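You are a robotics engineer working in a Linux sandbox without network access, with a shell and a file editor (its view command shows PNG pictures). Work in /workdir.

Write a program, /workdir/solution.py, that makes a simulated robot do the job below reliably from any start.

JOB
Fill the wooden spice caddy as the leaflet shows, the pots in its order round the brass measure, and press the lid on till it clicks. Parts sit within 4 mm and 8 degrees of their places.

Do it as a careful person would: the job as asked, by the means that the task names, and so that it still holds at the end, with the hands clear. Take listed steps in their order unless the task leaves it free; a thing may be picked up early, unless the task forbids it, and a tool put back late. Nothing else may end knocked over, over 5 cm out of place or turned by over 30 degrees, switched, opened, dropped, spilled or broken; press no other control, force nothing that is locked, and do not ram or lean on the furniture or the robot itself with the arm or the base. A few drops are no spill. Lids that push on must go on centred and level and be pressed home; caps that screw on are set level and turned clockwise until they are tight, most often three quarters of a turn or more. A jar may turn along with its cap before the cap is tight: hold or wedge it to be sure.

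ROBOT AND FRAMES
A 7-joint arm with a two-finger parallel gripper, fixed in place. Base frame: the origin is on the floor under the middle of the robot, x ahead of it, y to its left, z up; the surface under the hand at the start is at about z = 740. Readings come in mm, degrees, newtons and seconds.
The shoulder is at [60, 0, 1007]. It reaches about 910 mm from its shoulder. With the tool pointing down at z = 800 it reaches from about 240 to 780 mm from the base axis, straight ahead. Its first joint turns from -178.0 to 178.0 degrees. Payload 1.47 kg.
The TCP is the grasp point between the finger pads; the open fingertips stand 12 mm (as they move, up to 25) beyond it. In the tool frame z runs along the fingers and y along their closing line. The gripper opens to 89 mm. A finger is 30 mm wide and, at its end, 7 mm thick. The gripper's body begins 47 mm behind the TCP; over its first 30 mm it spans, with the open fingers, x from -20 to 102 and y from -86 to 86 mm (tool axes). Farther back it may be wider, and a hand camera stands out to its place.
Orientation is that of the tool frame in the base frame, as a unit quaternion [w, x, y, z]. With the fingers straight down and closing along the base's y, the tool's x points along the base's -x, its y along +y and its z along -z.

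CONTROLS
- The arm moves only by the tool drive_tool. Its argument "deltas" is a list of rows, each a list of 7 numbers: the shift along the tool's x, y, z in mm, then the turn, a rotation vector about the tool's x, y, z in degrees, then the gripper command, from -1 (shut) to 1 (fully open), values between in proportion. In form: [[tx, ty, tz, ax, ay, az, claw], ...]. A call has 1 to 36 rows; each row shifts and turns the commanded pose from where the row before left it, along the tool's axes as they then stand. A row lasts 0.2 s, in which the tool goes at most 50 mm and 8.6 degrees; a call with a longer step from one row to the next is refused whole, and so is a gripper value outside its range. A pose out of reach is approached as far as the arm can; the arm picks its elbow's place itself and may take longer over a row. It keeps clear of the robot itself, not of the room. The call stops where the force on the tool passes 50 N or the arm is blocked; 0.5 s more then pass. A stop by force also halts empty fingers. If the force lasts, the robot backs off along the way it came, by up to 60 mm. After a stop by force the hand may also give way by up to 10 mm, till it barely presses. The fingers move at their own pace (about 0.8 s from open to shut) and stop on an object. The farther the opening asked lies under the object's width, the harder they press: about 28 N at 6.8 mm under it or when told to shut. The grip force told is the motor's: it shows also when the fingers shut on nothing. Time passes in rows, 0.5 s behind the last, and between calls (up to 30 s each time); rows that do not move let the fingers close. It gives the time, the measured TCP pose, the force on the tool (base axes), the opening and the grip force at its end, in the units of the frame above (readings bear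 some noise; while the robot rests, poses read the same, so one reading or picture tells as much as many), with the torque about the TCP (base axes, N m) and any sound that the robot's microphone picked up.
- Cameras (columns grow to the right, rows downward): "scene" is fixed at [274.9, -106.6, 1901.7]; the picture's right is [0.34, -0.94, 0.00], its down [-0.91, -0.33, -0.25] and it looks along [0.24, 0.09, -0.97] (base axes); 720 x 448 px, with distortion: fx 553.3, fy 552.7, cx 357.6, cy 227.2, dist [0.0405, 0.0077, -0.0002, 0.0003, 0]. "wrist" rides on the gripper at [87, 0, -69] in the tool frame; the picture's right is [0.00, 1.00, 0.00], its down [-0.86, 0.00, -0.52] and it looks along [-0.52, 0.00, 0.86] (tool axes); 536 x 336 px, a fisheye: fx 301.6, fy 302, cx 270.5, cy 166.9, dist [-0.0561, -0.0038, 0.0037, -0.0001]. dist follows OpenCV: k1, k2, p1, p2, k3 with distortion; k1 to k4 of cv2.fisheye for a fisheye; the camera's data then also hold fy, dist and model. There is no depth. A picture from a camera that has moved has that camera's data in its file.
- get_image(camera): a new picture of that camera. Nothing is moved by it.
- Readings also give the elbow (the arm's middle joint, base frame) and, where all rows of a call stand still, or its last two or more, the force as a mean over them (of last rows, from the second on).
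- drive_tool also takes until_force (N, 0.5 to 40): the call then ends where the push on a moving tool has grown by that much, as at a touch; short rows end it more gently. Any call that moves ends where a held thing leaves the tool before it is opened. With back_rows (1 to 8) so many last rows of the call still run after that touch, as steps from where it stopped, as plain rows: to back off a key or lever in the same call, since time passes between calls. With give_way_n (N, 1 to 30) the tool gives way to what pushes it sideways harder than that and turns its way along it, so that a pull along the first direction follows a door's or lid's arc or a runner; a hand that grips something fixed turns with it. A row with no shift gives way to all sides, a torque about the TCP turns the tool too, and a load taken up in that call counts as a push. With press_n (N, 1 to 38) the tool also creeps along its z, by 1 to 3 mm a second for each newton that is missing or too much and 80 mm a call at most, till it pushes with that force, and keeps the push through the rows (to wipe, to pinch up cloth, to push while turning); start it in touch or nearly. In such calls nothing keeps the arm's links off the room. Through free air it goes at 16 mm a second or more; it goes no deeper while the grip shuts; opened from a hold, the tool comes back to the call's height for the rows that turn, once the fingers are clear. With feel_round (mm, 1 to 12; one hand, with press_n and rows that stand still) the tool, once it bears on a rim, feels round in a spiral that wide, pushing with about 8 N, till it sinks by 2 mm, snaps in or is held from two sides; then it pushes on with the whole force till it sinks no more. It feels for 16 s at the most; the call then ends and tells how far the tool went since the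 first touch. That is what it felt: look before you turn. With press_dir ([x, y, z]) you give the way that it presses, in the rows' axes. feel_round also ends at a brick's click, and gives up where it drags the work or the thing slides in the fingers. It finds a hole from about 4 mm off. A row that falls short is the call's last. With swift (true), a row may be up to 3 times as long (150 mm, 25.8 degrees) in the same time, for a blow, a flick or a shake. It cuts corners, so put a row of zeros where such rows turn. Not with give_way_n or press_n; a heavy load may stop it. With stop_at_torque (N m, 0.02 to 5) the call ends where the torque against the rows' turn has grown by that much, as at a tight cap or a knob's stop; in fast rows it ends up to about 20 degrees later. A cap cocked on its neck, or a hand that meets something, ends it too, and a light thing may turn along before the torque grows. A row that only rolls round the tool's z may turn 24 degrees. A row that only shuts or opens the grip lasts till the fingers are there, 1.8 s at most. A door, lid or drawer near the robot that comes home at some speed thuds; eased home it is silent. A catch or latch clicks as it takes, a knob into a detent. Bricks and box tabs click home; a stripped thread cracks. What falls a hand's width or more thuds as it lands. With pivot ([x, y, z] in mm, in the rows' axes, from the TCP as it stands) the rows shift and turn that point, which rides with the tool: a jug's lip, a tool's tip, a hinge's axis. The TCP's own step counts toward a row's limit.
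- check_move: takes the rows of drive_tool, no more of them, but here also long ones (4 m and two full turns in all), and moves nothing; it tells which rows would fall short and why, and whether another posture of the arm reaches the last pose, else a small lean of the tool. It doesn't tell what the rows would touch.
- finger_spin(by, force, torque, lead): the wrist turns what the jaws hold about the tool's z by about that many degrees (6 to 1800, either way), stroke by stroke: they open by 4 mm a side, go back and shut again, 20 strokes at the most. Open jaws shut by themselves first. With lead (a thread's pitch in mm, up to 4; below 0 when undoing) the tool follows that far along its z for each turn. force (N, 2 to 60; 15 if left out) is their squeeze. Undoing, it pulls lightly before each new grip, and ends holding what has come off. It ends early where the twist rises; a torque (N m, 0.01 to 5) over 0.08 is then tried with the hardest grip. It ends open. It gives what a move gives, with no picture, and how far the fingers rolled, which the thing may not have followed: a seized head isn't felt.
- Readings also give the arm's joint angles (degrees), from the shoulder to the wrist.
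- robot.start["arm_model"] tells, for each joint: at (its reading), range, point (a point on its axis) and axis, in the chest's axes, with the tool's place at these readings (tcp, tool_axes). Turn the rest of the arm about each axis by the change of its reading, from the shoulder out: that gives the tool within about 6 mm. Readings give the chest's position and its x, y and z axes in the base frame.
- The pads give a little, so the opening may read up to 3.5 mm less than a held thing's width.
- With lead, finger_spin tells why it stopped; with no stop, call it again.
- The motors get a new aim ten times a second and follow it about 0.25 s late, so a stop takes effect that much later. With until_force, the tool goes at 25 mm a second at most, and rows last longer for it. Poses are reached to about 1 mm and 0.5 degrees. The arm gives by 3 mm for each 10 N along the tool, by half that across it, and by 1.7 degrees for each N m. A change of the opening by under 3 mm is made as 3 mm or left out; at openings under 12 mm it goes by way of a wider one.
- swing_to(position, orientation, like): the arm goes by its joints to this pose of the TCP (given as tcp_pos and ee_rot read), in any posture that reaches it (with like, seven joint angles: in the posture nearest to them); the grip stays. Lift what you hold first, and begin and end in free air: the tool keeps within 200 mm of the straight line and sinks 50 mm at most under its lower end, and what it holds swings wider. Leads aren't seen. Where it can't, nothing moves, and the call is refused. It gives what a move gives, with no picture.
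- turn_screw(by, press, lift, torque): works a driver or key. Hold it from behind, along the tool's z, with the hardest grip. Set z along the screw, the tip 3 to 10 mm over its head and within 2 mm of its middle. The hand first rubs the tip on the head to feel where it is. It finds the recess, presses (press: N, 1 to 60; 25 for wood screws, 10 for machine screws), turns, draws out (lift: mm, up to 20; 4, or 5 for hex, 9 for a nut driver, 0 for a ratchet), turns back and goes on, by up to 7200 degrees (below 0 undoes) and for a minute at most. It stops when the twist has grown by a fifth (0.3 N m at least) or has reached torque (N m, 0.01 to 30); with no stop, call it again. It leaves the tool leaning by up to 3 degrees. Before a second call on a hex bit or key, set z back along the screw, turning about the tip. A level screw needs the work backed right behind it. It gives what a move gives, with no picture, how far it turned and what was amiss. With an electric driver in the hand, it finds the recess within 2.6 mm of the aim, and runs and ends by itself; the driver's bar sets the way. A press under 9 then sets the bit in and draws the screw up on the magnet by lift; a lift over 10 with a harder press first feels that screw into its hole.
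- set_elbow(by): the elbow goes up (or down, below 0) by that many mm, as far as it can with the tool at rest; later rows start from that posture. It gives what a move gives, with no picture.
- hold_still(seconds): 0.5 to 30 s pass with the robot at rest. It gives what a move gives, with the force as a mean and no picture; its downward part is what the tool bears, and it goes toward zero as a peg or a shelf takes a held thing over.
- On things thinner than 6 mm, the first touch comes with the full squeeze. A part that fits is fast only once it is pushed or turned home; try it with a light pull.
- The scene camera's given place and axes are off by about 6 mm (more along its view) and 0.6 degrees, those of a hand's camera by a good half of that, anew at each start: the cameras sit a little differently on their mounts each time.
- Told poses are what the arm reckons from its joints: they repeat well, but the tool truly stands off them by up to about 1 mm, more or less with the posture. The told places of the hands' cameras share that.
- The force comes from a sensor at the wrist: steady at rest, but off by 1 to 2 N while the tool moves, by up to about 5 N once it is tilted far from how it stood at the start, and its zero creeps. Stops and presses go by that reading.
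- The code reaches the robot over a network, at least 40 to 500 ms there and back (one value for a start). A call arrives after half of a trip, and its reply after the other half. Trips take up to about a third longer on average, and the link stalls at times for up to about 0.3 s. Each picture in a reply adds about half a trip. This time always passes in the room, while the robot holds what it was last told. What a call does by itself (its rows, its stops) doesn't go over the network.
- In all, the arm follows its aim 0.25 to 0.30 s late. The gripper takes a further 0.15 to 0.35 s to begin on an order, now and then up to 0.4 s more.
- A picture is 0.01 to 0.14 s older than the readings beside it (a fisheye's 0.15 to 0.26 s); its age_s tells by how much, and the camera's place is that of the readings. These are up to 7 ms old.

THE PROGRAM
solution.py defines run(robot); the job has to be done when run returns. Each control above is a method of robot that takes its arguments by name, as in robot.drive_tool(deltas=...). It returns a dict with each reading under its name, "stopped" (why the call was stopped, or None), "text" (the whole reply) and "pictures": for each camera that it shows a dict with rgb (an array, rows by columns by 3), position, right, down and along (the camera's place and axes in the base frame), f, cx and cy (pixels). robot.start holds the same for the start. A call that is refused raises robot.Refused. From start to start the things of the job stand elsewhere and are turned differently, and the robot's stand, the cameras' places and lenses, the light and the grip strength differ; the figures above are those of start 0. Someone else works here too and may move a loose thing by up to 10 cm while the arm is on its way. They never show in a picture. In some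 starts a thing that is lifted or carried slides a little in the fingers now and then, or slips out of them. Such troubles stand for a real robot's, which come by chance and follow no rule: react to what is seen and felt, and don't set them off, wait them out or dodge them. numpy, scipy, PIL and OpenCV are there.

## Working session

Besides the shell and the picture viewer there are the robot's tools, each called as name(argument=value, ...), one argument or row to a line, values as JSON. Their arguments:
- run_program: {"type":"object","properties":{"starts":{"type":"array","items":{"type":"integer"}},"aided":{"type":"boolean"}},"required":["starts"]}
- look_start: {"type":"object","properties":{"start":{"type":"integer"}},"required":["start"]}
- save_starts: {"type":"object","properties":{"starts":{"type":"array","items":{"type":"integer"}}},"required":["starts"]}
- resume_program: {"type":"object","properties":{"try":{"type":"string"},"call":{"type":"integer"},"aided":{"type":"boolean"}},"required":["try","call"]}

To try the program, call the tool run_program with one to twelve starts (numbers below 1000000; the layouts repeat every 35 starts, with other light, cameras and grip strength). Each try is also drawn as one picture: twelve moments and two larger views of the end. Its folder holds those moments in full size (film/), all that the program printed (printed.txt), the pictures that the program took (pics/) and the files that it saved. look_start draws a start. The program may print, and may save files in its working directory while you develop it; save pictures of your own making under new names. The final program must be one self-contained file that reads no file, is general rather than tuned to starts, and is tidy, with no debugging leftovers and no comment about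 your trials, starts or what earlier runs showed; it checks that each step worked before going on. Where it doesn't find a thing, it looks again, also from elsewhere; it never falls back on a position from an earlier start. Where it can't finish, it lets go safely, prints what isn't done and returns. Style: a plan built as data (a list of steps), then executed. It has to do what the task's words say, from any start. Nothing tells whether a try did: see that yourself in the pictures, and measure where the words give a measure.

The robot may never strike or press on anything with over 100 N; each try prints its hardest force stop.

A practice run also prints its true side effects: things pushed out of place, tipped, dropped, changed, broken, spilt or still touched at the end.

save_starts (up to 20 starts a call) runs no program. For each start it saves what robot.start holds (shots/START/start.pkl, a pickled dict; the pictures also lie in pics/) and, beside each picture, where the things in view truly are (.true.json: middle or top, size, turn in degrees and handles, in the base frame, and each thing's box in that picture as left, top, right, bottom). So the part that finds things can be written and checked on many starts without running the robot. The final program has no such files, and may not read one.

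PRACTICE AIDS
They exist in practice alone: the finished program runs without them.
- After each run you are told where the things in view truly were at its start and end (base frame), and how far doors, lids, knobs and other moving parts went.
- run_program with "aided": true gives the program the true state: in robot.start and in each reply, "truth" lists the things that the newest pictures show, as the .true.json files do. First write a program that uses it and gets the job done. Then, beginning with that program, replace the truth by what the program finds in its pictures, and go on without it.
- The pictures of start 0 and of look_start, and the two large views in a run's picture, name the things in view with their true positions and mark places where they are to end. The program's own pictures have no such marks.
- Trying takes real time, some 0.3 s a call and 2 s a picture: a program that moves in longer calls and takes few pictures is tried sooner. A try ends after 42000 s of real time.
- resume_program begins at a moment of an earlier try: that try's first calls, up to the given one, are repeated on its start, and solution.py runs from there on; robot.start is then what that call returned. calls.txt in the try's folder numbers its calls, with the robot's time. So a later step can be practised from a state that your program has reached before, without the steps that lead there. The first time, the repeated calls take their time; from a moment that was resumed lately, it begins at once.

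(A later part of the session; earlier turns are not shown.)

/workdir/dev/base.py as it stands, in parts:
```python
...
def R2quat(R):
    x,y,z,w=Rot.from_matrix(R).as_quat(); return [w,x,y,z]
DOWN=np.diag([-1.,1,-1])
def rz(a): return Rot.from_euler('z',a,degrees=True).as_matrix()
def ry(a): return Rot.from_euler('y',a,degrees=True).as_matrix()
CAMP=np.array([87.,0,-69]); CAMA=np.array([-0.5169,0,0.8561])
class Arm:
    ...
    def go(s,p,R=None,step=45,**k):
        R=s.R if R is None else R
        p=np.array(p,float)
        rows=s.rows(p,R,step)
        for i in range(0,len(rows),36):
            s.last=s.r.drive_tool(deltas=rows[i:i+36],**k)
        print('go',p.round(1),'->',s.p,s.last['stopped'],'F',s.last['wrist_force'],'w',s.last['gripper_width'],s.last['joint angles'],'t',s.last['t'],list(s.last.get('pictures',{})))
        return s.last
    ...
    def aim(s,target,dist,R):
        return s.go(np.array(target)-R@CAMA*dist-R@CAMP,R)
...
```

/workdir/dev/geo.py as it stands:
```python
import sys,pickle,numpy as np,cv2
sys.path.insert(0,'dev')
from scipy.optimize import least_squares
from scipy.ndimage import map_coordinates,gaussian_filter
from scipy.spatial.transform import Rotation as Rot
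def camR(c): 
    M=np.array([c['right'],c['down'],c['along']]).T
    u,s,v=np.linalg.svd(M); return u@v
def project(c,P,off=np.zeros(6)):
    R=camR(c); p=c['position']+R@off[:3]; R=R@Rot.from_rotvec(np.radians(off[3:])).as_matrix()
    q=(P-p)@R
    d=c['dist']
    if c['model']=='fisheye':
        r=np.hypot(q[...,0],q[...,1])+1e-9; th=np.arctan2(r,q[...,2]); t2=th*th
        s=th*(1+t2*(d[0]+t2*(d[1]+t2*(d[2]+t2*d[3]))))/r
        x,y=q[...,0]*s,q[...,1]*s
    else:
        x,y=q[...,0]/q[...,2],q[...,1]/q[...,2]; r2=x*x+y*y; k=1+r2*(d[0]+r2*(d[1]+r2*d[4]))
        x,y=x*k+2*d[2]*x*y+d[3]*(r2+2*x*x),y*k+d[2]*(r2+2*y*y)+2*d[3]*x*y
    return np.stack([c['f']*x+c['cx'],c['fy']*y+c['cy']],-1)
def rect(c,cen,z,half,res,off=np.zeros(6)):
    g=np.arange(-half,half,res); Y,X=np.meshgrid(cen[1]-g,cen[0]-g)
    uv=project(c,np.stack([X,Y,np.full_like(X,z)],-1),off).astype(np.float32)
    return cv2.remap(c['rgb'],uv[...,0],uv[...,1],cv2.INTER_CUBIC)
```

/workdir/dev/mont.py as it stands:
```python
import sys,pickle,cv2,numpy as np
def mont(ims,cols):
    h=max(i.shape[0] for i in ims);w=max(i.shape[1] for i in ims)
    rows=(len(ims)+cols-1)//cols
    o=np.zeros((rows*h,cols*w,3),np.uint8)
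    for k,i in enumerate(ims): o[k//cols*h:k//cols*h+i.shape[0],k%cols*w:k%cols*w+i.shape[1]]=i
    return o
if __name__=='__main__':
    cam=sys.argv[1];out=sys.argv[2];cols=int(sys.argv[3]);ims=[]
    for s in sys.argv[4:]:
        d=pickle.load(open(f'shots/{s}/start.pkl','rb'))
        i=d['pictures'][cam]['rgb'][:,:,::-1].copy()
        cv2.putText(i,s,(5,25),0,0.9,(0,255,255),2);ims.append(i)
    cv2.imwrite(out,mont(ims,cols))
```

View /workdir/viz/a.png

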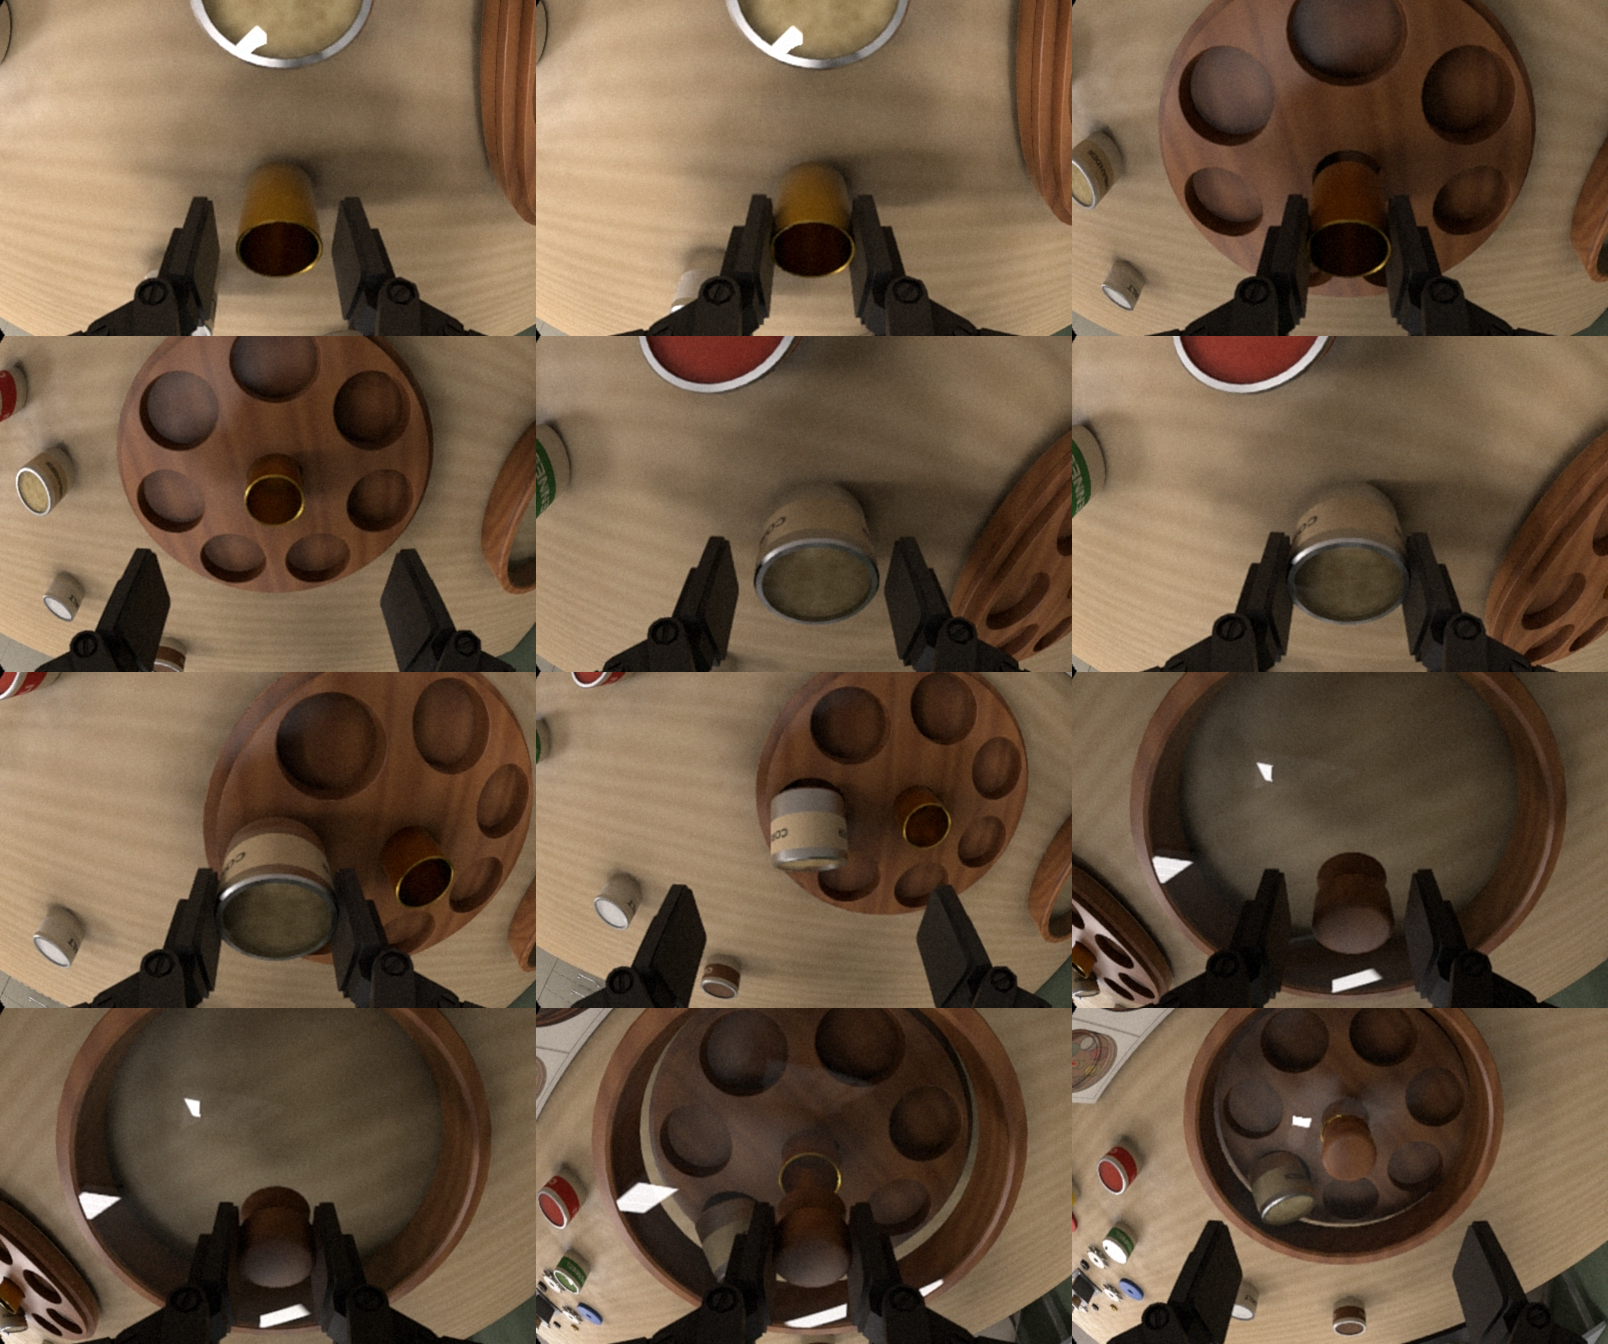

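```bash
cd /workdir
cat dev/base.py > solution.py; cat >> solution.py <<'E'
import builtins
def print(*a): pass
def run(robot):
    a=Arm(robot)
    log=[];T={}
    def shot(c='wrist',tag=''):
        r=robot.get_image(camera=c); r['state']=a.last; r['tag']=tag; log.append(r)
        for t in r['truth']: T[t['name'].split()[-1 if 'pot' not in t['name'] else 0]]=np.array(t['centre'])
    R=ry(-31)@rz(180)@DOWN
    p=np.array([620,0,1260.])-R@CAMP
    a.last=robot.swing_to(position=list(p),orientation=R2quat(R),like=[0,0,0,90,0,90,0]); shot(tag='survey'); shot('scene','survey')
    for t in robot.start['truth']: T[t['name'].split()[-1 if 'pot' not in t['name'] else 0]]=np.array(t['centre'])
    c=T['caddy']+[0,0,17]
    for dy,x in((300,640),(140,520),(-180,580)):
        az=np.degrees(np.arctan2(c[1]+dy,x-60))*.5
        a.go(np.array([x,c[1]+dy,1200.])-rz(az)@R@CAMP,rz(az)@R); shot(tag='survey')
    az=np.degrees(np.arctan2(c[1],c[0]-60))
    for y,t,d in((180,-20,340),(100,0,175),(180,-15,190),(260,0,240)):
        a.aim(c,d,rz(az)@ry(t)@rz(y)@DOWN); shot(tag='cal')
    a.go([450,c[1],1000],rz(180)@DOWN)
    a.aim([880,c[1],860],420,ry(-35)@rz(90)@DOWN); shot(tag='leaf')
    pickle.dump(log,open('explore.pkl','wb'))
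E
```

```text
(no output)
```

run_program(
  starts=[16,9,1,19,10,3,7,15,21,25,31,11],
  aided=true,
)

```text
start 16: the program ran to its end; ended at 31 s after 20 calls; force stops 0; side effects: none; picture: runs/007_start16/film.png
truly, at the start (base frame, mm): round wooden spice caddy middle [374.0, -2.0, 757.0], turned 93.0 degrees; yellow turmeric pot middle [866.0, 184.0, 761.0], turned 60.0 degrees; red chilli pot middle [704.0, 35.0, 761.0], turned -92.0 degrees; white salt pot middle [772.0, 225.0, 761.0], turned -91.0 degrees; green fennel pot middle [588.0, 233.0, 761.0], turned -170.0 degrees; black mustard pot middle [502.0, 183.0, 761.0], turned -108.0 degrees; beige coriander pot middle [630.0, 41.0, 761.0], turned 42.0 degrees; brown cumin pot middle [645.0, -77.0, 761.0], turned -62.0 degrees; brass measure middle [529.0, -51.0, 760.0], turned 177.0 degrees; wooden window lid middle [527.0, -311.0, 777.0], turned -54.0 degrees; blue guide ring middle [545.0, 430.0, 745.0], turned -134.0 degrees; white studded wheel middle [635.0, 430.0, 747.0], turned 141.0 degrees; white studded wheel middle [555.0, 520.0, 747.0], turned 107.0 degrees; red guide ring middle [730.0, 420.0, 745.0], turned 90.0 degrees; black spacer middle [640.0, 520.0, 745.0], turned 158.0 degrees; beech handle middle [715.0, 515.0, 776.0], turned 90.0 degrees
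truly, at the end (base frame, mm): round wooden spice caddy middle [374.0, -2.0, 757.0], turned 93.0 degrees; yellow turmeric pot middle [866.0, 184.0, 761.0], turned 60.0 degrees; red chilli pot middle [704.0, 35.0, 761.0], turned -92.0 degrees; white salt pot middle [772.0, 225.0, 761.0], turned -91.0 degrees; green fennel pot middle [588.0, 233.0, 761.0], turned -170.0 degrees; black mustard pot middle [502.0, 183.0, 761.0], turned -108.0 degrees; beige coriander pot middle [630.0, 41.0, 761.0], turned 42.0 degrees; brown cumin pot middle [645.0, -77.0, 761.0], turned -62.0 degrees; brass measure middle [529.0, -51.0, 760.0], turned 177.0 degrees; wooden window lid middle [527.0, -311.0, 777.0], turned -54.0 degrees; spice caddy leaflet middle [851.0, -80.0, 873.0], turned -89.0 degrees

start 9: the program ran to its end; ended at 26 s after 20 calls; force stops 0; side effects: none; picture: runs/007_start9/film.png
truly, at the start (base frame, mm): round wooden spice caddy middle [636.0, -326.0, 757.0], turned -82.0 degrees; yellow turmeric pot middle [521.0, -11.0, 761.0], turned -74.0 degrees; red chilli pot middle [715.0, 37.0, 761.0], turned -89.0 degrees; white salt pot middle [876.0, -49.0, 761.0], turned -127.0 degrees; green fennel pot middle [714.0, -133.0, 761.0], turned -26.0 degrees; black mustard pot middle [500.0, -137.0, 761.0], turned -48.0 degrees; beige coriander pot middle [619.0, -21.0, 761.0], turned 46.0 degrees; brown cumin pot middle [394.0, -62.0, 761.0], turned -31.0 degrees; brass measure middle [454.0, -383.0, 760.0], turned 154.0 degrees; wooden window lid middle [588.0, -628.0, 777.0], turned 10.0 degrees; blue guide ring middle [545.0, 180.0, 745.0], turned -134.0 degrees; white studded wheel middle [635.0, 180.0, 747.0], turned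 141.0 degrees; white studded wheel middle [555.0, 270.0, 747.0], turned 107.0 degrees; black spacer middle [640.0, 270.0, 745.0], turned 158.0 degrees; red guide ring middle [730.0, 170.0, 745.0], turned 90.0 degrees; docker axle middle [605.0, 380.0, 848.0], turned -90.0 degrees
truly, at the end (base frame, mm): round wooden spice caddy middle [636.0, -326.0, 757.0], turned -82.0 degrees; yellow turmeric pot middle [521.0, -11.0, 761.0], turned -74.0 degrees; red chilli pot middle [715.0, 37.0, 761.0], turned -89.0 degrees; white salt pot middle [876.0, -49.0, 761.0], turned -127.0 degrees; green fennel pot middle [714.0, -133.0, 761.0], turned -26.0 degrees; black mustard pot middle [500.0, -137.0, 761.0], turned -48.0 degrees; beige coriander pot middle [619.0, -21.0, 761.0], turned 46.0 degrees; brown cumin pot middle [394.0, -62.0, 761.0], turned -31.0 degrees; brass measure middle [454.0, -383.0, 760.0], turned 154.0 degrees; wooden window lid middle [588.0, -628.0, 777.0], turned 10.0 degrees; spice caddy leaflet middle [877.0, -326.0, 873.0], turned -91.0 degrees

start 1: the program ran to its end; ended at 33 s after 20 calls; force stops 0; side effects: none; picture: runs/007_start1/film.png
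truly, at the start (base frame, mm): round wooden spice caddy middle [597.0, 110.0, 757.0], turned -90.0 degrees; yellow turmeric pot middle [523.0, 335.0, 761.0], turned -177.0 degrees; red chilli pot middle [587.0, 312.0, 761.0], turned 0.0 degrees; white salt pot middle [869.0, 322.0, 761.0], turned -156.0 degrees; green fennel pot middle [786.0, 337.0, 761.0], turned 47.0 degrees; black mustard pot middle [404.0, 91.0, 761.0], turned -107.0 degrees; beige coriander pot middle [374.0, 181.0, 761.0], turned 158.0 degrees; brown cumin pot middle [674.0, 307.0, 761.0], turned 111.0 degrees; brass measure middle [418.0, -137.0, 760.0], turned -12.0 degrees; wooden window lid middle [651.0, -136.0, 777.0], turned 89.0 degrees
truly, at the end (base frame, mm): round wooden spice caddy middle [597.0, 110.0, 757.0], turned -90.0 degrees; yellow turmeric pot middle [523.0, 335.0, 761.0], turned -177.0 degrees; red chilli pot middle [587.0, 312.0, 761.0], turned 0.0 degrees; white salt pot middle [869.0, 322.0, 761.0], turned -156.0 degrees; green fennel pot middle [786.0, 337.0, 761.0], turned 47.0 degrees; black mustard pot middle [404.0, 91.0, 761.0], turned -107.0 degrees; beige coriander pot middle [374.0, 181.0, 761.0], turned 158.0 degrees; brown cumin pot middle [674.0, 307.0, 761.0], turned 111.0 degrees; brass measure middle [418.0, -137.0, 760.0], turned -12.0 degrees; wooden window lid middle [651.0, -136.0, 777.0], turned 89.0 degrees; spice caddy leaflet middle [884.0, 50.0, 873.0], turned -90.0 degrees

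start 19: the program ran to its end; ended at 37 s after 20 calls; force stops 0; side effects: none; picture: runs/007_start19/film.png
truly, at the start (base frame, mm): round wooden spice caddy middle [682.0, -222.0, 757.0], turned -175.0 degrees; yellow turmeric pot middle [430.0, 30.0, 761.0], turned 0.0 degrees; red chilli pot middle [506.0, -183.0, 761.0], turned -108.0 degrees; white salt pot middle [740.0, 143.0, 761.0], turned 52.0 degrees; green fennel pot middle [888.0, 52.0, 761.0], turned 53.0 degrees; black mustard pot middle [553.0, 1.0, 761.0], turned 95.0 degrees; beige coriander pot middle [675.0, -53.0, 761.0], turned -4.0 degrees; brown cumin pot middle [510.0, 78.0, 761.0], turned -63.0 degrees; brass measure middle [475.0, -439.0, 760.0], turned -132.0 degrees; wooden window lid middle [694.0, -562.0, 777.0], turned 8.0 degrees; blue guide ring middle [595.0, 230.0, 745.0], turned -134.0 degrees; white studded wheel middle [605.0, 320.0, 747.0], turned 107.0 degrees; docker axle middle [655.0, 430.0, 848.0], turned -90.0 degrees; white studded wheel middle [685.0, 230.0, 747.0], turned 141.0 degrees; black spacer middle [690.0, 320.0, 745.0], turned 158.0 degrees; beech handle middle [765.0, 315.0, 776.0], turned 90.0 degrees
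truly, at the end (base frame, mm): round wooden spice caddy middle [682.0, -222.0, 757.0], turned -175.0 degrees; yellow turmeric pot middle [430.0, 30.0, 761.0], turned 0.0 degrees; red chilli pot middle [506.0, -183.0, 761.0], turned -108.0 degrees; white salt pot middle [740.0, 143.0, 761.0], turned 52.0 degrees; green fennel pot middle [888.0, 52.0, 761.0], turned 53.0 degrees; black mustard pot middle [553.0, 1.0, 761.0], turned 95.0 degrees; beige coriander pot middle [675.0, -53.0, 761.0], turned -4.0 degrees; brown cumin pot middle [510.0, 78.0, 761.0], turned -63.0 degrees; brass measure middle [475.0, -439.0, 760.0], turned -132.0 degrees; wooden window lid middle [694.0, -562.0, 777.0], turned 8.0 degrees; spice caddy leaflet middle [934.0, -250.0, 873.0], turned -90.0 degrees

start 10: the program ran to its end; ended at 34 s after 20 calls; force stops 0; side effects: none; picture: runs/007_start10/film.png
truly, at the start (base frame, mm): round wooden spice caddy middle [709.0, -34.0, 757.0], turned -90.0 degrees; yellow turmeric pot middle [736.0, 160.0, 761.0], turned 111.0 degrees; red chilli pot middle [497.0, 94.0, 761.0], turned -83.0 degrees; white salt pot middle [844.0, 235.0, 761.0], turned 93.0 degrees; green fennel pot middle [569.0, 303.0, 761.0], turned -1.0 degrees; black mustard pot middle [436.0, -37.0, 761.0], turned -165.0 degrees; beige coriander pot middle [663.0, 264.0, 761.0], turned -75.0 degrees; brown cumin pot middle [616.0, 160.0, 761.0], turned 103.0 degrees; brass measure middle [526.0, -92.0, 760.0], turned -165.0 degrees; wooden window lid middle [696.0, -310.0, 777.0], turned 95.0 degrees
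truly, at the end (base frame, mm): round wooden spice caddy middle [709.0, -34.0, 757.0], turned -90.0 degrees; yellow turmeric pot middle [736.0, 160.0, 761.0], turned 111.0 degrees; red chilli pot middle [497.0, 94.0, 761.0], turned -83.0 degrees; white salt pot middle [844.0, 235.0, 761.0], turned 93.0 degrees; green fennel pot middle [569.0, 303.0, 761.0], turned -1.0 degrees; black mustard pot middle [436.0, -37.0, 761.0], turned -165.0 degrees; beige coriander pot middle [663.0, 264.0, 761.0], turned -75.0 degrees; brown cumin pot middle [616.0, 160.0, 761.0], turned 103.0 degrees; brass measure middle [526.0, -92.0, 760.0], turned -165.0 degrees; wooden window lid middle [696.0, -310.0, 777.0], turned 95.0 degrees; spice caddy leaflet middle [934.0, -50.0, 873.0], turned -90.0 degrees

start 3: the program ran to its end; ended at 30 s after 20 calls; force stops 0; side effects: none; picture: runs/007_start3/film.png
truly, at the start (base frame, mm): round wooden spice caddy middle [700.0, -51.0, 757.0], turned -97.0 degrees; yellow turmeric pot middle [563.0, 207.0, 761.0], turned -33.0 degrees; red chilli pot middle [726.0, 139.0, 761.0], turned 117.0 degrees; white salt pot middle [873.0, 258.0, 761.0], turned -130.0 degrees; green fennel pot middle [716.0, 239.0, 761.0], turned 64.0 degrees; black mustard pot middle [440.0, 21.0, 761.0], turned -105.0 degrees; beige coriander pot middle [651.0, 150.0, 761.0], turned -169.0 degrees; brown cumin pot middle [435.0, -86.0, 761.0], turned -175.0 degrees; brass measure middle [565.0, -216.0, 760.0], turned -58.0 degrees; wooden window lid middle [709.0, -386.0, 777.0], turned 179.0 degrees; blue guide ring middle [595.0, 380.0, 745.0], turned -134.0 degrees; white studded wheel middle [685.0, 380.0, 747.0], turned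 141.0 degrees; white studded wheel middle [605.0, 470.0, 747.0], turned 107.0 degrees
truly, at the end (base frame, mm): round wooden spice caddy middle [700.0, -51.0, 757.0], turned -97.0 degrees; yellow turmeric pot middle [563.0, 207.0, 761.0], turned -33.0 degrees; red chilli pot middle [726.0, 139.0, 761.0], turned 117.0 degrees; white salt pot middle [873.0, 258.0, 761.0], turned -130.0 degrees; green fennel pot middle [716.0, 239.0, 761.0], turned 64.0 degrees; black mustard pot middle [440.0, 21.0, 761.0], turned -105.0 degrees; beige coriander pot middle [651.0, 150.0, 761.0], turned -169.0 degrees; brown cumin pot middle [435.0, -86.0, 761.0], turned -175.0 degrees; brass measure middle [565.0, -216.0, 760.0], turned -58.0 degrees; wooden window lid middle [709.0, -386.0, 777.0], turned 179.0 degrees; spice caddy leaflet middle [934.0, -100.0, 873.0], turned -90.0 degrees

start 7: the program ran to its end; ended at 30 s after 20 calls; force stops 0; side effects: none; picture: runs/007_start7/film.png
truly, at the start (base frame, mm): round wooden spice caddy middle [615.0, -382.0, 757.0], turned -91.0 degrees; yellow turmeric pot middle [739.0, -120.0, 761.0], turned 153.0 degrees; red chilli pot middle [446.0, -402.0, 761.0], turned -100.0 degrees; white salt pot middle [873.0, -93.0, 761.0], turned -74.0 degrees; green fennel pot middle [736.0, -13.0, 761.0], turned -38.0 degrees; black mustard pot middle [414.0, -276.0, 761.0], turned -158.0 degrees; beige coriander pot middle [691.0, -220.0, 761.0], turned 113.0 degrees; brown cumin pot middle [533.0, -138.0, 761.0], turned 52.0 degrees; brass measure middle [410.0, -485.0, 760.0], turned -41.0 degrees; wooden window lid middle [606.0, -667.0, 777.0], turned 60.0 degrees
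truly, at the end (base frame, mm): round wooden spice caddy middle [615.0, -382.0, 757.0], turned -91.0 degrees; yellow turmeric pot middle [739.0, -120.0, 761.0], turned 153.0 degrees; red chilli pot middle [446.0, -402.0, 761.0], turned -100.0 degrees; white salt pot middle [873.0, -93.0, 761.0], turned -74.0 degrees; green fennel pot middle [736.0, -13.0, 761.0], turned -38.0 degrees; black mustard pot middle [414.0, -276.0, 761.0], turned -158.0 degrees; beige coriander pot middle [691.0, -220.0, 761.0], turned 113.0 degrees; brown cumin pot middle [533.0, -138.0, 761.0], turned 52.0 degrees; brass measure middle [410.0, -485.0, 760.0], turned -41.0 degrees; wooden window lid middle [606.0, -667.0, 777.0], turned 60.0 degrees; spice caddy leaflet middle [884.0, -400.0, 873.0], turned -90.0 degrees

start 15: the program ran to its end; ended at 24 s after 20 calls; force stops 0; side effects: none; picture: runs/007_start15/film.png
truly, at the start (base frame, mm): round wooden spice caddy middle [637.0, -376.0, 757.0], turned -8.0 degrees; yellow turmeric pot middle [433.0, -149.0, 761.0], turned 35.0 degrees; red chilli pot middle [589.0, -47.0, 761.0], turned -80.0 degrees; white salt pot middle [727.0, -148.0, 761.0], turned -81.0 degrees; green fennel pot middle [819.0, -118.0, 761.0], turned 98.0 degrees; black mustard pot middle [410.0, -365.0, 761.0], turned 179.0 degrees; beige coriander pot middle [713.0, -49.0, 761.0], turned 29.0 degrees; brown cumin pot middle [439.0, -260.0, 761.0], turned -113.0 degrees; brass measure middle [329.0, -461.0, 760.0], turned -151.0 degrees; wooden window lid middle [611.0, -689.0, 777.0], turned 14.0 degrees; blue guide ring middle [545.0, 80.0, 745.0], turned -134.0 degrees; white studded wheel middle [635.0, 80.0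, 747.0], turned 141.0 degrees; white studded wheel middle [555.0, 170.0, 747.0], turned 107.0 degrees; red guide ring middle [730.0, 70.0, 745.0], turned 90.0 degrees; black spacer middle [640.0, 170.0, 745.0], turned 158.0 degrees; beech handle middle [715.0, 165.0, 776.0], turned 90.0 degrees
truly, at the end (base frame, mm): round wooden spice caddy middle [637.0, -376.0, 757.0], turned -8.0 degrees; yellow turmeric pot middle [433.0, -149.0, 761.0], turned 35.0 degrees; red chilli pot middle [589.0, -47.0, 761.0], turned -80.0 degrees; white salt pot middle [727.0, -148.0, 761.0], turned -81.0 degrees; green fennel pot middle [819.0, -118.0, 761.0], turned 98.0 degrees; black mustard pot middle [410.0, -365.0, 761.0], turned 179.0 degrees; beige coriander pot middle [713.0, -49.0, 761.0], turned 29.0 degrees; brown cumin pot middle [439.0, -260.0, 761.0], turned -113.0 degrees; brass measure middle [329.0, -461.0, 760.0], turned -151.0 degrees; wooden window lid middle [611.0, -689.0, 777.0], turned 14.0 degrees; spice caddy leaflet middle [873.0, -415.0, 873.0], turned -90.0 degrees

start 21: the program ran to its end; ended at 27 s after 20 calls; force stops 0; side effects: none; picture: runs/007_start21/film.png
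truly, at the start (base frame, mm): round wooden spice caddy middle [611.0, -405.0, 757.0], turned -88.0 degrees; yellow turmeric pot middle [513.0, -174.0, 761.0], turned 5.0 degrees; red chilli pot middle [416.0, -225.0, 761.0], turned -132.0 degrees; white salt pot middle [674.0, -214.0, 761.0], turned 59.0 degrees; green fennel pot middle [692.0, -9.0, 761.0], turned -162.0 degrees; black mustard pot middle [568.0, -33.0, 761.0], turned 2.0 degrees; beige coriander pot middle [823.0, -49.0, 761.0], turned -58.0 degrees; brown cumin pot middle [656.0, -123.0, 761.0], turned -13.0 degrees; brass measure middle [364.0, -507.0, 760.0], turned -106.0 degrees; wooden window lid middle [654.0, -654.0, 777.0], turned 91.0 degrees
truly, at the end (base frame, mm): round wooden spice caddy middle [611.0, -405.0, 757.0], turned -88.0 degrees; yellow turmeric pot middle [513.0, -174.0, 761.0], turned 5.0 degrees; red chilli pot middle [416.0, -225.0, 761.0], turned -132.0 degrees; white salt pot middle [674.0, -214.0, 761.0], turned 59.0 degrees; green fennel pot middle [692.0, -9.0, 761.0], turned -162.0 degrees; black mustard pot middle [568.0, -33.0, 761.0], turned 2.0 degrees; beige coriander pot middle [823.0, -49.0, 761.0], turned -58.0 degrees; brown cumin pot middle [656.0, -123.0, 761.0], turned -13.0 degrees; brass measure middle [364.0, -507.0, 760.0], turned -106.0 degrees; wooden window lid middle [654.0, -654.0, 777.0], turned 91.0 degrees; spice caddy leaflet middle [884.0, -400.0, 873.0], turned -90.0 degrees

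start 25: the program ran to its end; ended at 29 s after 20 calls; force stops 0; side effects: none; picture: runs/007_start25/film.png
truly, at the start (base frame, mm): round wooden spice caddy middle [402.0, 21.0, 757.0], turned 174.0 degrees; yellow turmeric pot middle [635.0, 93.0, 761.0], turned 163.0 degrees; red chilli pot middle [560.0, 273.0, 761.0], turned 10.0 degrees; white salt pot middle [789.0, 316.0, 761.0], turned 71.0 degrees; green fennel pot middle [668.0, 427.0, 761.0], turned 11.0 degrees; black mustard pot middle [367.0, 203.0, 761.0], turned -39.0 degrees; beige coriander pot middle [640.0, 173.0, 761.0], turned -5.0 degrees; brown cumin pot middle [721.0, 32.0, 761.0], turned 28.0 degrees; brass measure middle [678.0, -81.0, 760.0], turned 17.0 degrees; wooden window lid middle [589.0, -289.0, 777.0], turned -99.0 degrees
truly, at the end (base frame, mm): round wooden spice caddy middle [402.0, 21.0, 757.0], turned 174.0 degrees; yellow turmeric pot middle [635.0, 93.0, 761.0], turned 163.0 degrees; red chilli pot middle [560.0, 273.0, 761.0], turned 10.0 degrees; white salt pot middle [789.0, 316.0, 761.0], turned 71.0 degrees; green fennel pot middle [668.0, 427.0, 761.0], turned 11.0 degrees; black mustard pot middle [367.0, 203.0, 761.0], turned -39.0 degrees; beige coriander pot middle [640.0, 173.0, 761.0], turned -5.0 degrees; brown cumin pot middle [721.0, 32.0, 761.0], turned 28.0 degrees; brass measure middle [678.0, -81.0, 760.0], turned 17.0 degrees; wooden window lid middle [589.0, -289.0, 777.0], turned -99.0 degrees; spice caddy leaflet middle [877.0, 17.0, 873.0], turned -90.0 degrees

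start 31: the program ran to its end; ended at 33 s after 20 calls; force stops 0; side effects: none; picture: runs/007_start31/film.png
truly, at the start (base frame, mm): round wooden spice caddy middle [529.0, -48.0, 757.0], turned 3.0 degrees; yellow turmeric pot middle [639.0, 187.0, 761.0], turned -11.0 degrees; red chilli pot middle [316.0, 201.0, 761.0], turned -52.0 degrees; white salt pot middle [816.0, 312.0, 761.0], turned 118.0 degrees; green fennel pot middle [689.0, 70.0, 761.0], turned -8.0 degrees; black mustard pot middle [539.0, 312.0, 761.0], turned 45.0 degrees; beige coriander pot middle [478.0, 119.0, 761.0], turned 0.0 degrees; brown cumin pot middle [693.0, 339.0, 761.0], turned 84.0 degrees; brass measure middle [457.0, -250.0, 760.0], turned -14.0 degrees; wooden window lid middle [626.0, -373.0, 777.0], turned 168.0 degrees
truly, at the end (base frame, mm): round wooden spice caddy middle [529.0, -48.0, 757.0], turned 3.0 degrees; yellow turmeric pot middle [639.0, 187.0, 761.0], turned -11.0 degrees; red chilli pot middle [316.0, 201.0, 761.0], turned -52.0 degrees; white salt pot middle [816.0, 312.0, 761.0], turned 118.0 degrees; green fennel pot middle [689.0, 70.0, 761.0], turned -8.0 degrees; black mustard pot middle [539.0, 312.0, 761.0], turned 45.0 degrees; beige coriander pot middle [478.0, 119.0, 761.0], turned 0.0 degrees; brown cumin pot middle [693.0, 339.0, 761.0], turned 84.0 degrees; brass measure middle [457.0, -250.0, 760.0], turned -14.0 degrees; wooden window lid middle [626.0, -373.0, 777.0], turned 168.0 degrees; spice caddy leaflet middle [884.0, -50.0, 873.0], turned -90.0 degrees

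start 11: the program ran to its end; ended at 28 s after 20 calls; force stops 0; side effects: none; picture: runs/007_start11/film.png
truly, at the start (base frame, mm): round wooden spice caddy middle [699.0, -236.0, 757.0], turned -90.0 degrees; yellow turmeric pot middle [618.0, -29.0, 761.0], turned 127.0 degrees; red chilli pot middle [463.0, 41.0, 761.0], turned 86.0 degrees; white salt pot middle [719.0, 30.0, 761.0], turned 123.0 degrees; green fennel pot middle [457.0, -117.0, 761.0], turned 18.0 degrees; black mustard pot middle [846.0, 45.0, 761.0], turned -134.0 degrees; beige coriander pot middle [760.0, 137.0, 761.0], turned -70.0 degrees; brown cumin pot middle [545.0, 81.0, 761.0], turned -64.0 degrees; brass measure middle [497.0, -446.0, 760.0], turned 168.0 degrees; wooden window lid middle [667.0, -489.0, 777.0], turned -90.0 degrees
truly, at the end (base frame, mm): round wooden spice caddy middle [699.0, -236.0, 757.0], turned -90.0 degrees; yellow turmeric pot middle [618.0, -29.0, 761.0], turned 127.0 degrees; red chilli pot middle [463.0, 41.0, 761.0], turned 86.0 degrees; white salt pot middle [719.0, 30.0, 761.0], turned 123.0 degrees; green fennel pot middle [457.0, -117.0, 761.0], turned 18.0 degrees; black mustard pot middle [846.0, 45.0, 761.0], turned -134.0 degrees; beige coriander pot middle [760.0, 137.0, 761.0], turned -70.0 degrees; brown cumin pot middle [545.0, 81.0, 761.0], turned -64.0 degrees; brass measure middle [497.0, -446.0, 760.0], turned 168.0 degrees; wooden window lid middle [667.0, -489.0, 777.0], turned -90.0 degrees; spice caddy leaflet middle [926.0, -228.0, 873.0], turned -92.0 degrees
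```

```bash
cd /workdir
cat > dev/t6.py <<'E'
from geo import *
from mont import mont
ims=[]
for s in(16,15,19):
    log=pickle.load(open(f'runs/007_start{s}/explore.pkl','rb'))
    ims+=[l['pictures']['wrist']['rgb'] for l in log if l['tag']=='survey' and 'wrist' in l['pictures']]
cv2.imwrite('viz/a.png',mont(ims,4)[:,:,::-1])
E
python3 dev/t6.py
```

```text
(no output)
```

View /workdir/viz/a.png

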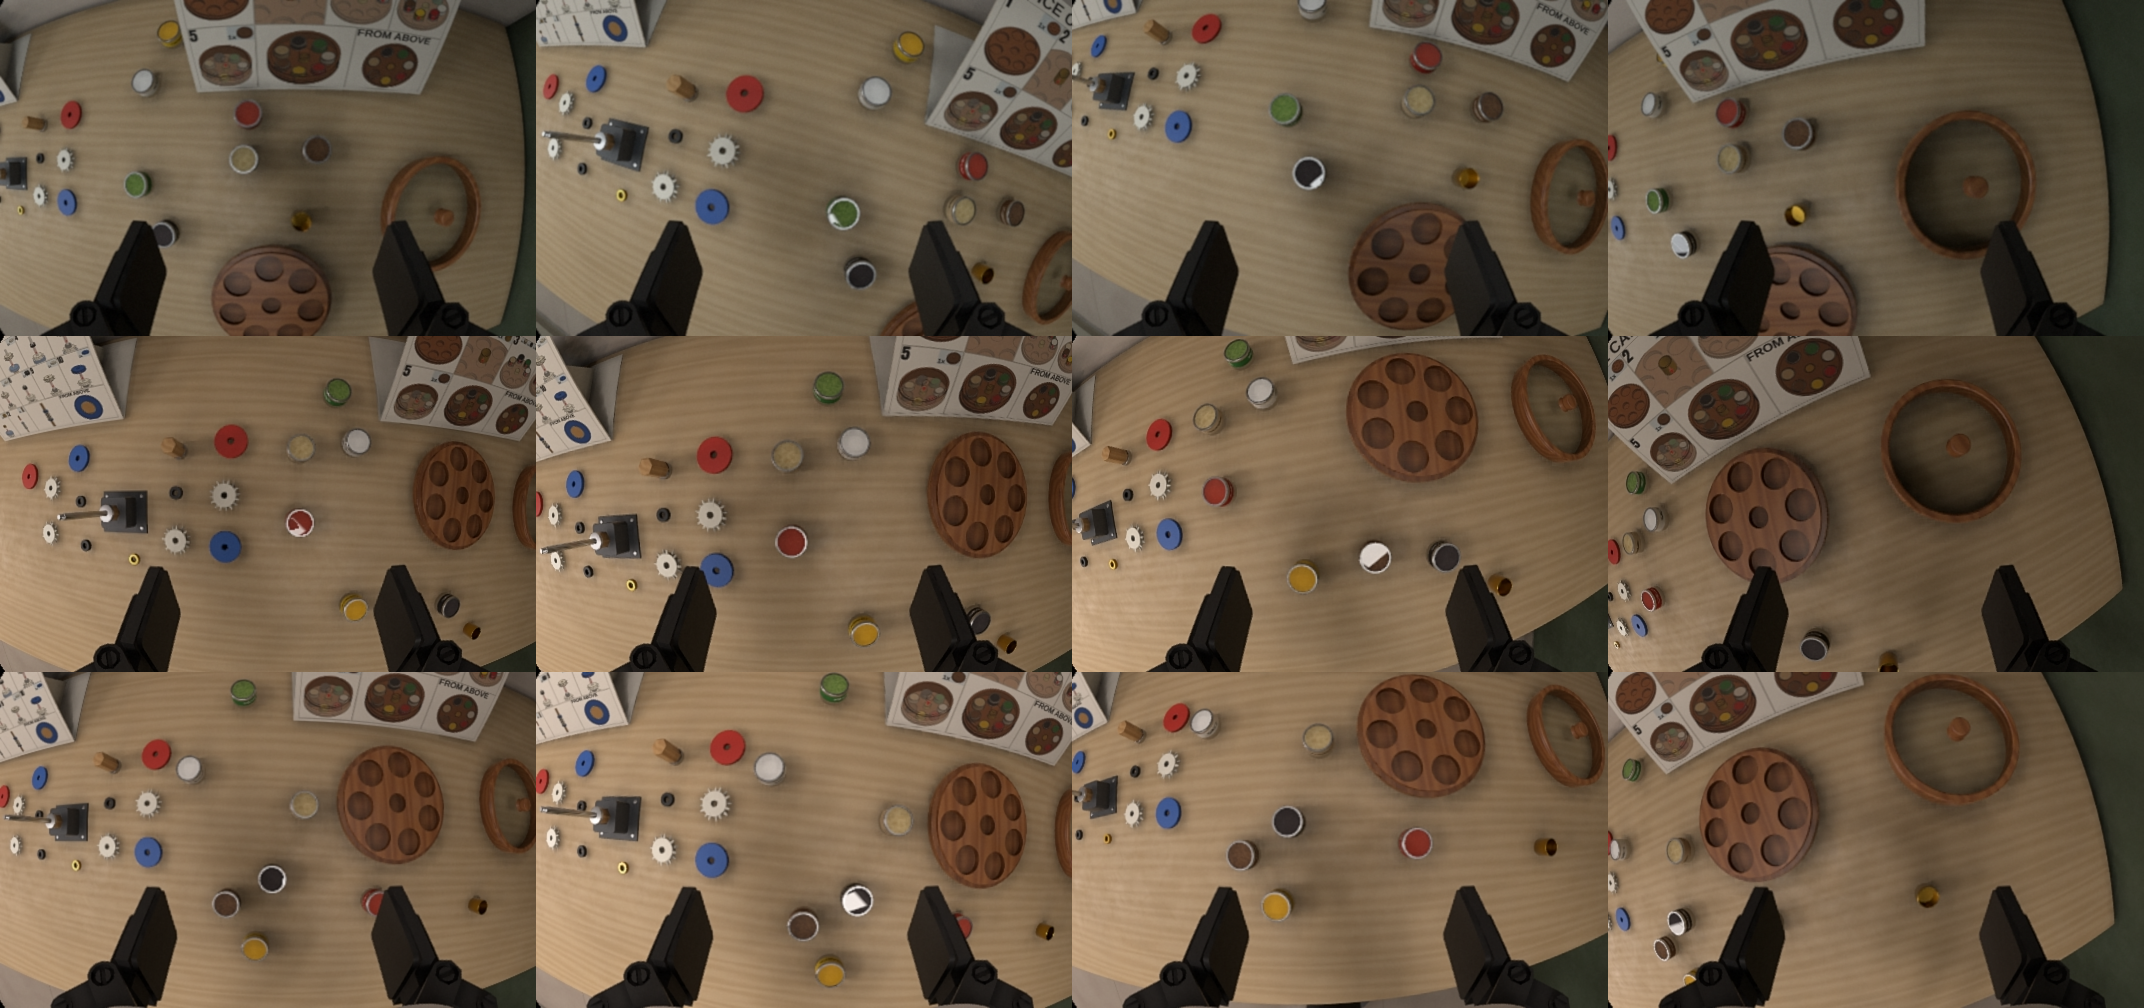

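```bash
cd /workdir; cat > dev/t7.py <<'E'
from geo import *
import glob
np.set_printoptions(suppress=True,precision=2,linewidth=200)
from collections import defaultdict
S=defaultdict(list)
def feat(rgb):
    l=np.log(rgb+8.); return np.stack([l.mean(-1),l[...,0]-l[...,1],l[...,1]-l[...,2]],-1)
def samp(c,F,P):
    uv=project(c,P); ok=(uv[:,0]>2)&(uv[:,0]<533)&(uv[:,1]>2)&(uv[:,1]<333)&~((uv[:,1]>205)&(abs(abs(uv[:,0]-270)-170)<85))
    return np.stack([map_coordinates(F[...,k],[uv[:,1],uv[:,0]],order=1) for k in range(3)],-1),ok
a=np.arange(48)*np.pi/24; U=np.stack([np.cos(a),np.sin(a),0*a],-1)
for d in sorted(glob.glob('runs/007_*')):
    log=pickle.load(open(d+'/explore.pkl','rb')); T={t['name']:t for l in log for t in l['truth']}
    tb=[]
    for l in log:
        if l['tag']!='survey' or 'wrist' not in l['pictures']: continue
        c=l['pictures']['wrist']; F=feat(c['rgb'].astype(float)); tab=np.median(F[40:200,100:440].reshape(-1,3),0); tb.append(tab)
        for n,t in T.items():
            if 'pot' not in n and 'measure' not in n and 'ring' not in n and 'wheel' not in n and 'handle' not in n: continue
            p=np.r_[t['centre'][:2],t['foot_top_z'][1]]
            best=None
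            if 'pot' in n:
              for dx in np.arange(-9,10,1.):
                for dy in np.arange(-9,10,1.):
                    q=p+[dx,dy,0]; v,ok=samp(c,F,np.vstack([q+U*18,q+U*21.5,q+U*25])); v=v.reshape(3,48,3)
                    s=np.median(np.linalg.norm(v[1]-v[0],axis=1))+np.median(np.linalg.norm(v[1]-v[2],axis=1))
                    if best is None or s>best[0]: best=(s,q)
              p=best[1]
            v,ok=samp(c,F,np.vstack([p+U*r for r in(5,10,14,21.5,45)]))
            if not ok[:192].all(): continue
            v=v.reshape(5,48,3); ref=np.r_[np.median(v[4,:,0]),tab[1:]]
            S[n].append(np.r_[np.median(v[:3].reshape(-1,3),0)-ref,np.median(v[3],0)-ref])
    print(d,np.mean(tb,0),np.std(tb,0))
for n,v in S.items():
    v=np.array(v); print(n,len(v)); print('   med',np.median(v,0),' p5',np.percentile(v,5,0),' p95',np.percentile(v,95,0))
E
python3 dev/t7.py
cat > dev/t8.py <<'E'
from geo import *
from mont import mont
from base import rz
log=pickle.load(open('runs/007_start10/explore.pkl','rb'))
c=[l for l in log if l['tag']=='leaf'][0]['pictures']['wrist']; s=[l for l in log if 'scene' in l['pictures']][0]['pictures']['scene']
ims=[]
for lean in(22,27):
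  for cam in(c,s):
    l=np.radians(lean); Y,H=np.meshgrid(-50-np.arange(-250,250,1.),np.arange(330,-20,-1.))
    P=np.stack([837.5+H*np.sin(l),Y,740+H*np.cos(l)],-1); uv=project(cam,P).astype(np.float32); i=cv2.remap(cam['rgb'],uv[...,0],uv[...,1],cv2.INTER_CUBIC)
    cv2.rectangle(i,(40,330-int(265/np.cos(l))),(460,330),(0,255,255),1); ims.append(i)
cv2.imwrite('viz/a.png',mont(ims,4)[:,:,::-1])
E
python3 dev/t8.py
```

```text
runs/007_start1 [4.57 0.23 0.28] [0.16 0.01 0.01]
runs/007_start10 [4.59 0.18 0.26] [0.14 0.   0.01]
runs/007_start11 [4.66 0.23 0.3 ] [0.13 0.   0.01]
runs/007_start15 [4.53 0.19 0.28] [0.18 0.01 0.01]
runs/007_start16 [4.58 0.13 0.23] [0.11 0.   0.01]
runs/007_start19 [4.66 0.19 0.27] [0.13 0.   0.01]
runs/007_start21 [4.67 0.22 0.31] [0.14 0.   0.01]
runs/007_start25 [4.47 0.21 0.29] [0.11 0.   0.01]
runs/007_start3 [4.59 0.14 0.22] [0.14 0.01 0.01]
runs/007_start31 [4.64 0.26 0.32] [0.15 0.   0.01]
runs/007_start7 [4.68 0.22 0.3 ] [0.16 0.   0.01]
runs/007_start9 [4.53 0.18 0.27] [0.17 0.01 0.01]
red chilli pot 29
   med [-0.49  0.66 -0.04 -0.31  0.08 -0.13]  p5 [-0.55  0.59 -0.09 -0.53 -0.08 -0.21]  p95 [-0.39  0.71 -0.02  0.43  0.31 -0.08]
white salt pot 37
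   med [ 0.44 -0.13 -0.21 -0.14 -0.07 -0.14]  p5 [ 0.33 -0.14 -0.24 -0.23 -0.11 -0.18]  p95 [ 0.51 -0.13 -0.21  0.   -0.05 -0.11]
green fennel pot 37
   med [-0.31 -0.32  0.36 -0.32 -0.14 -0.01]  p5 [-0.39 -0.33  0.27 -0.44 -0.17 -0.17]  p95 [-0.21 -0.31  0.4   0.28 -0.1   0.09]
black mustard pot 21
   med [-0.79 -0.05 -0.23 -0.21 -0.1  -0.19]  p5 [-0.89 -0.14 -0.24 -0.77 -0.13 -0.22]  p95 [ 0.54 -0.05 -0.22  0.46 -0.04 -0.14]
brown cumin pot 35
   med [-0.52  0.13  0.03 -0.33 -0.03 -0.12]  p5 [-0.61  0.03 -0.08 -0.58 -0.11 -0.2 ]  p95 [-0.12  0.15  0.05  0.33  0.05 -0.04]
white studded wheel 29
   med [ 0.36 -0.12 -0.18  0.08 -0.08 -0.12]  p5 [ 0.31 -0.13 -0.21  0.01 -0.09 -0.15]  p95 [ 0.4  -0.11 -0.17  0.17 -0.05 -0.09]
red guide ring 35
   med [-0.51  0.85 -0.12 -0.49  0.83 -0.12]  p5 [-0.53  0.77 -0.16 -0.53  0.75 -0.15]  p95 [-0.45  0.9  -0.11 -0.45  0.89 -0.08]
yellow turmeric pot 35
   med [-0.17  0.12  0.89 -0.17  0.01  0.14]  p5 [-0.23  0.1   0.7  -0.37 -0.1  -0.15]  p95 [-0.09  0.13  0.97  0.39  0.06  0.44]
beech handle 29
   med [-0.08  0.08  0.1  -0.    0.    0.01]  p5 [-0.12  0.02  0.03 -0.05 -0.   -0.01]  p95 [-0.    0.09  0.13  0.02  0.03  0.05]
beige coriander pot 39
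   med [ 0.07 -0.02  0.08 -0.13 -0.05 -0.07]  p5 [ 0.02 -0.03  0.04 -0.36 -0.1  -0.17]  p95 [ 0.15 -0.02  0.09  0.3  -0.02 -0.  ]
blue guide ring 26
   med [-0.25 -0.4  -0.66 -0.24 -0.4  -0.65]  p5 [-0.33 -0.47 -0.69 -0.34 -0.49 -0.71]  p95 [-0.07 -0.29 -0.57 -0.02 -0.19 -0.44]
brass measure 19
   med [-0.87  0.21  0.86 -0.11  0.    0.02]  p5 [-1.38  0.11  0.51 -0.22 -0.02 -0.04]  p95 [-0.5   0.4   1.1  -0.02  0.04  0.09]
```

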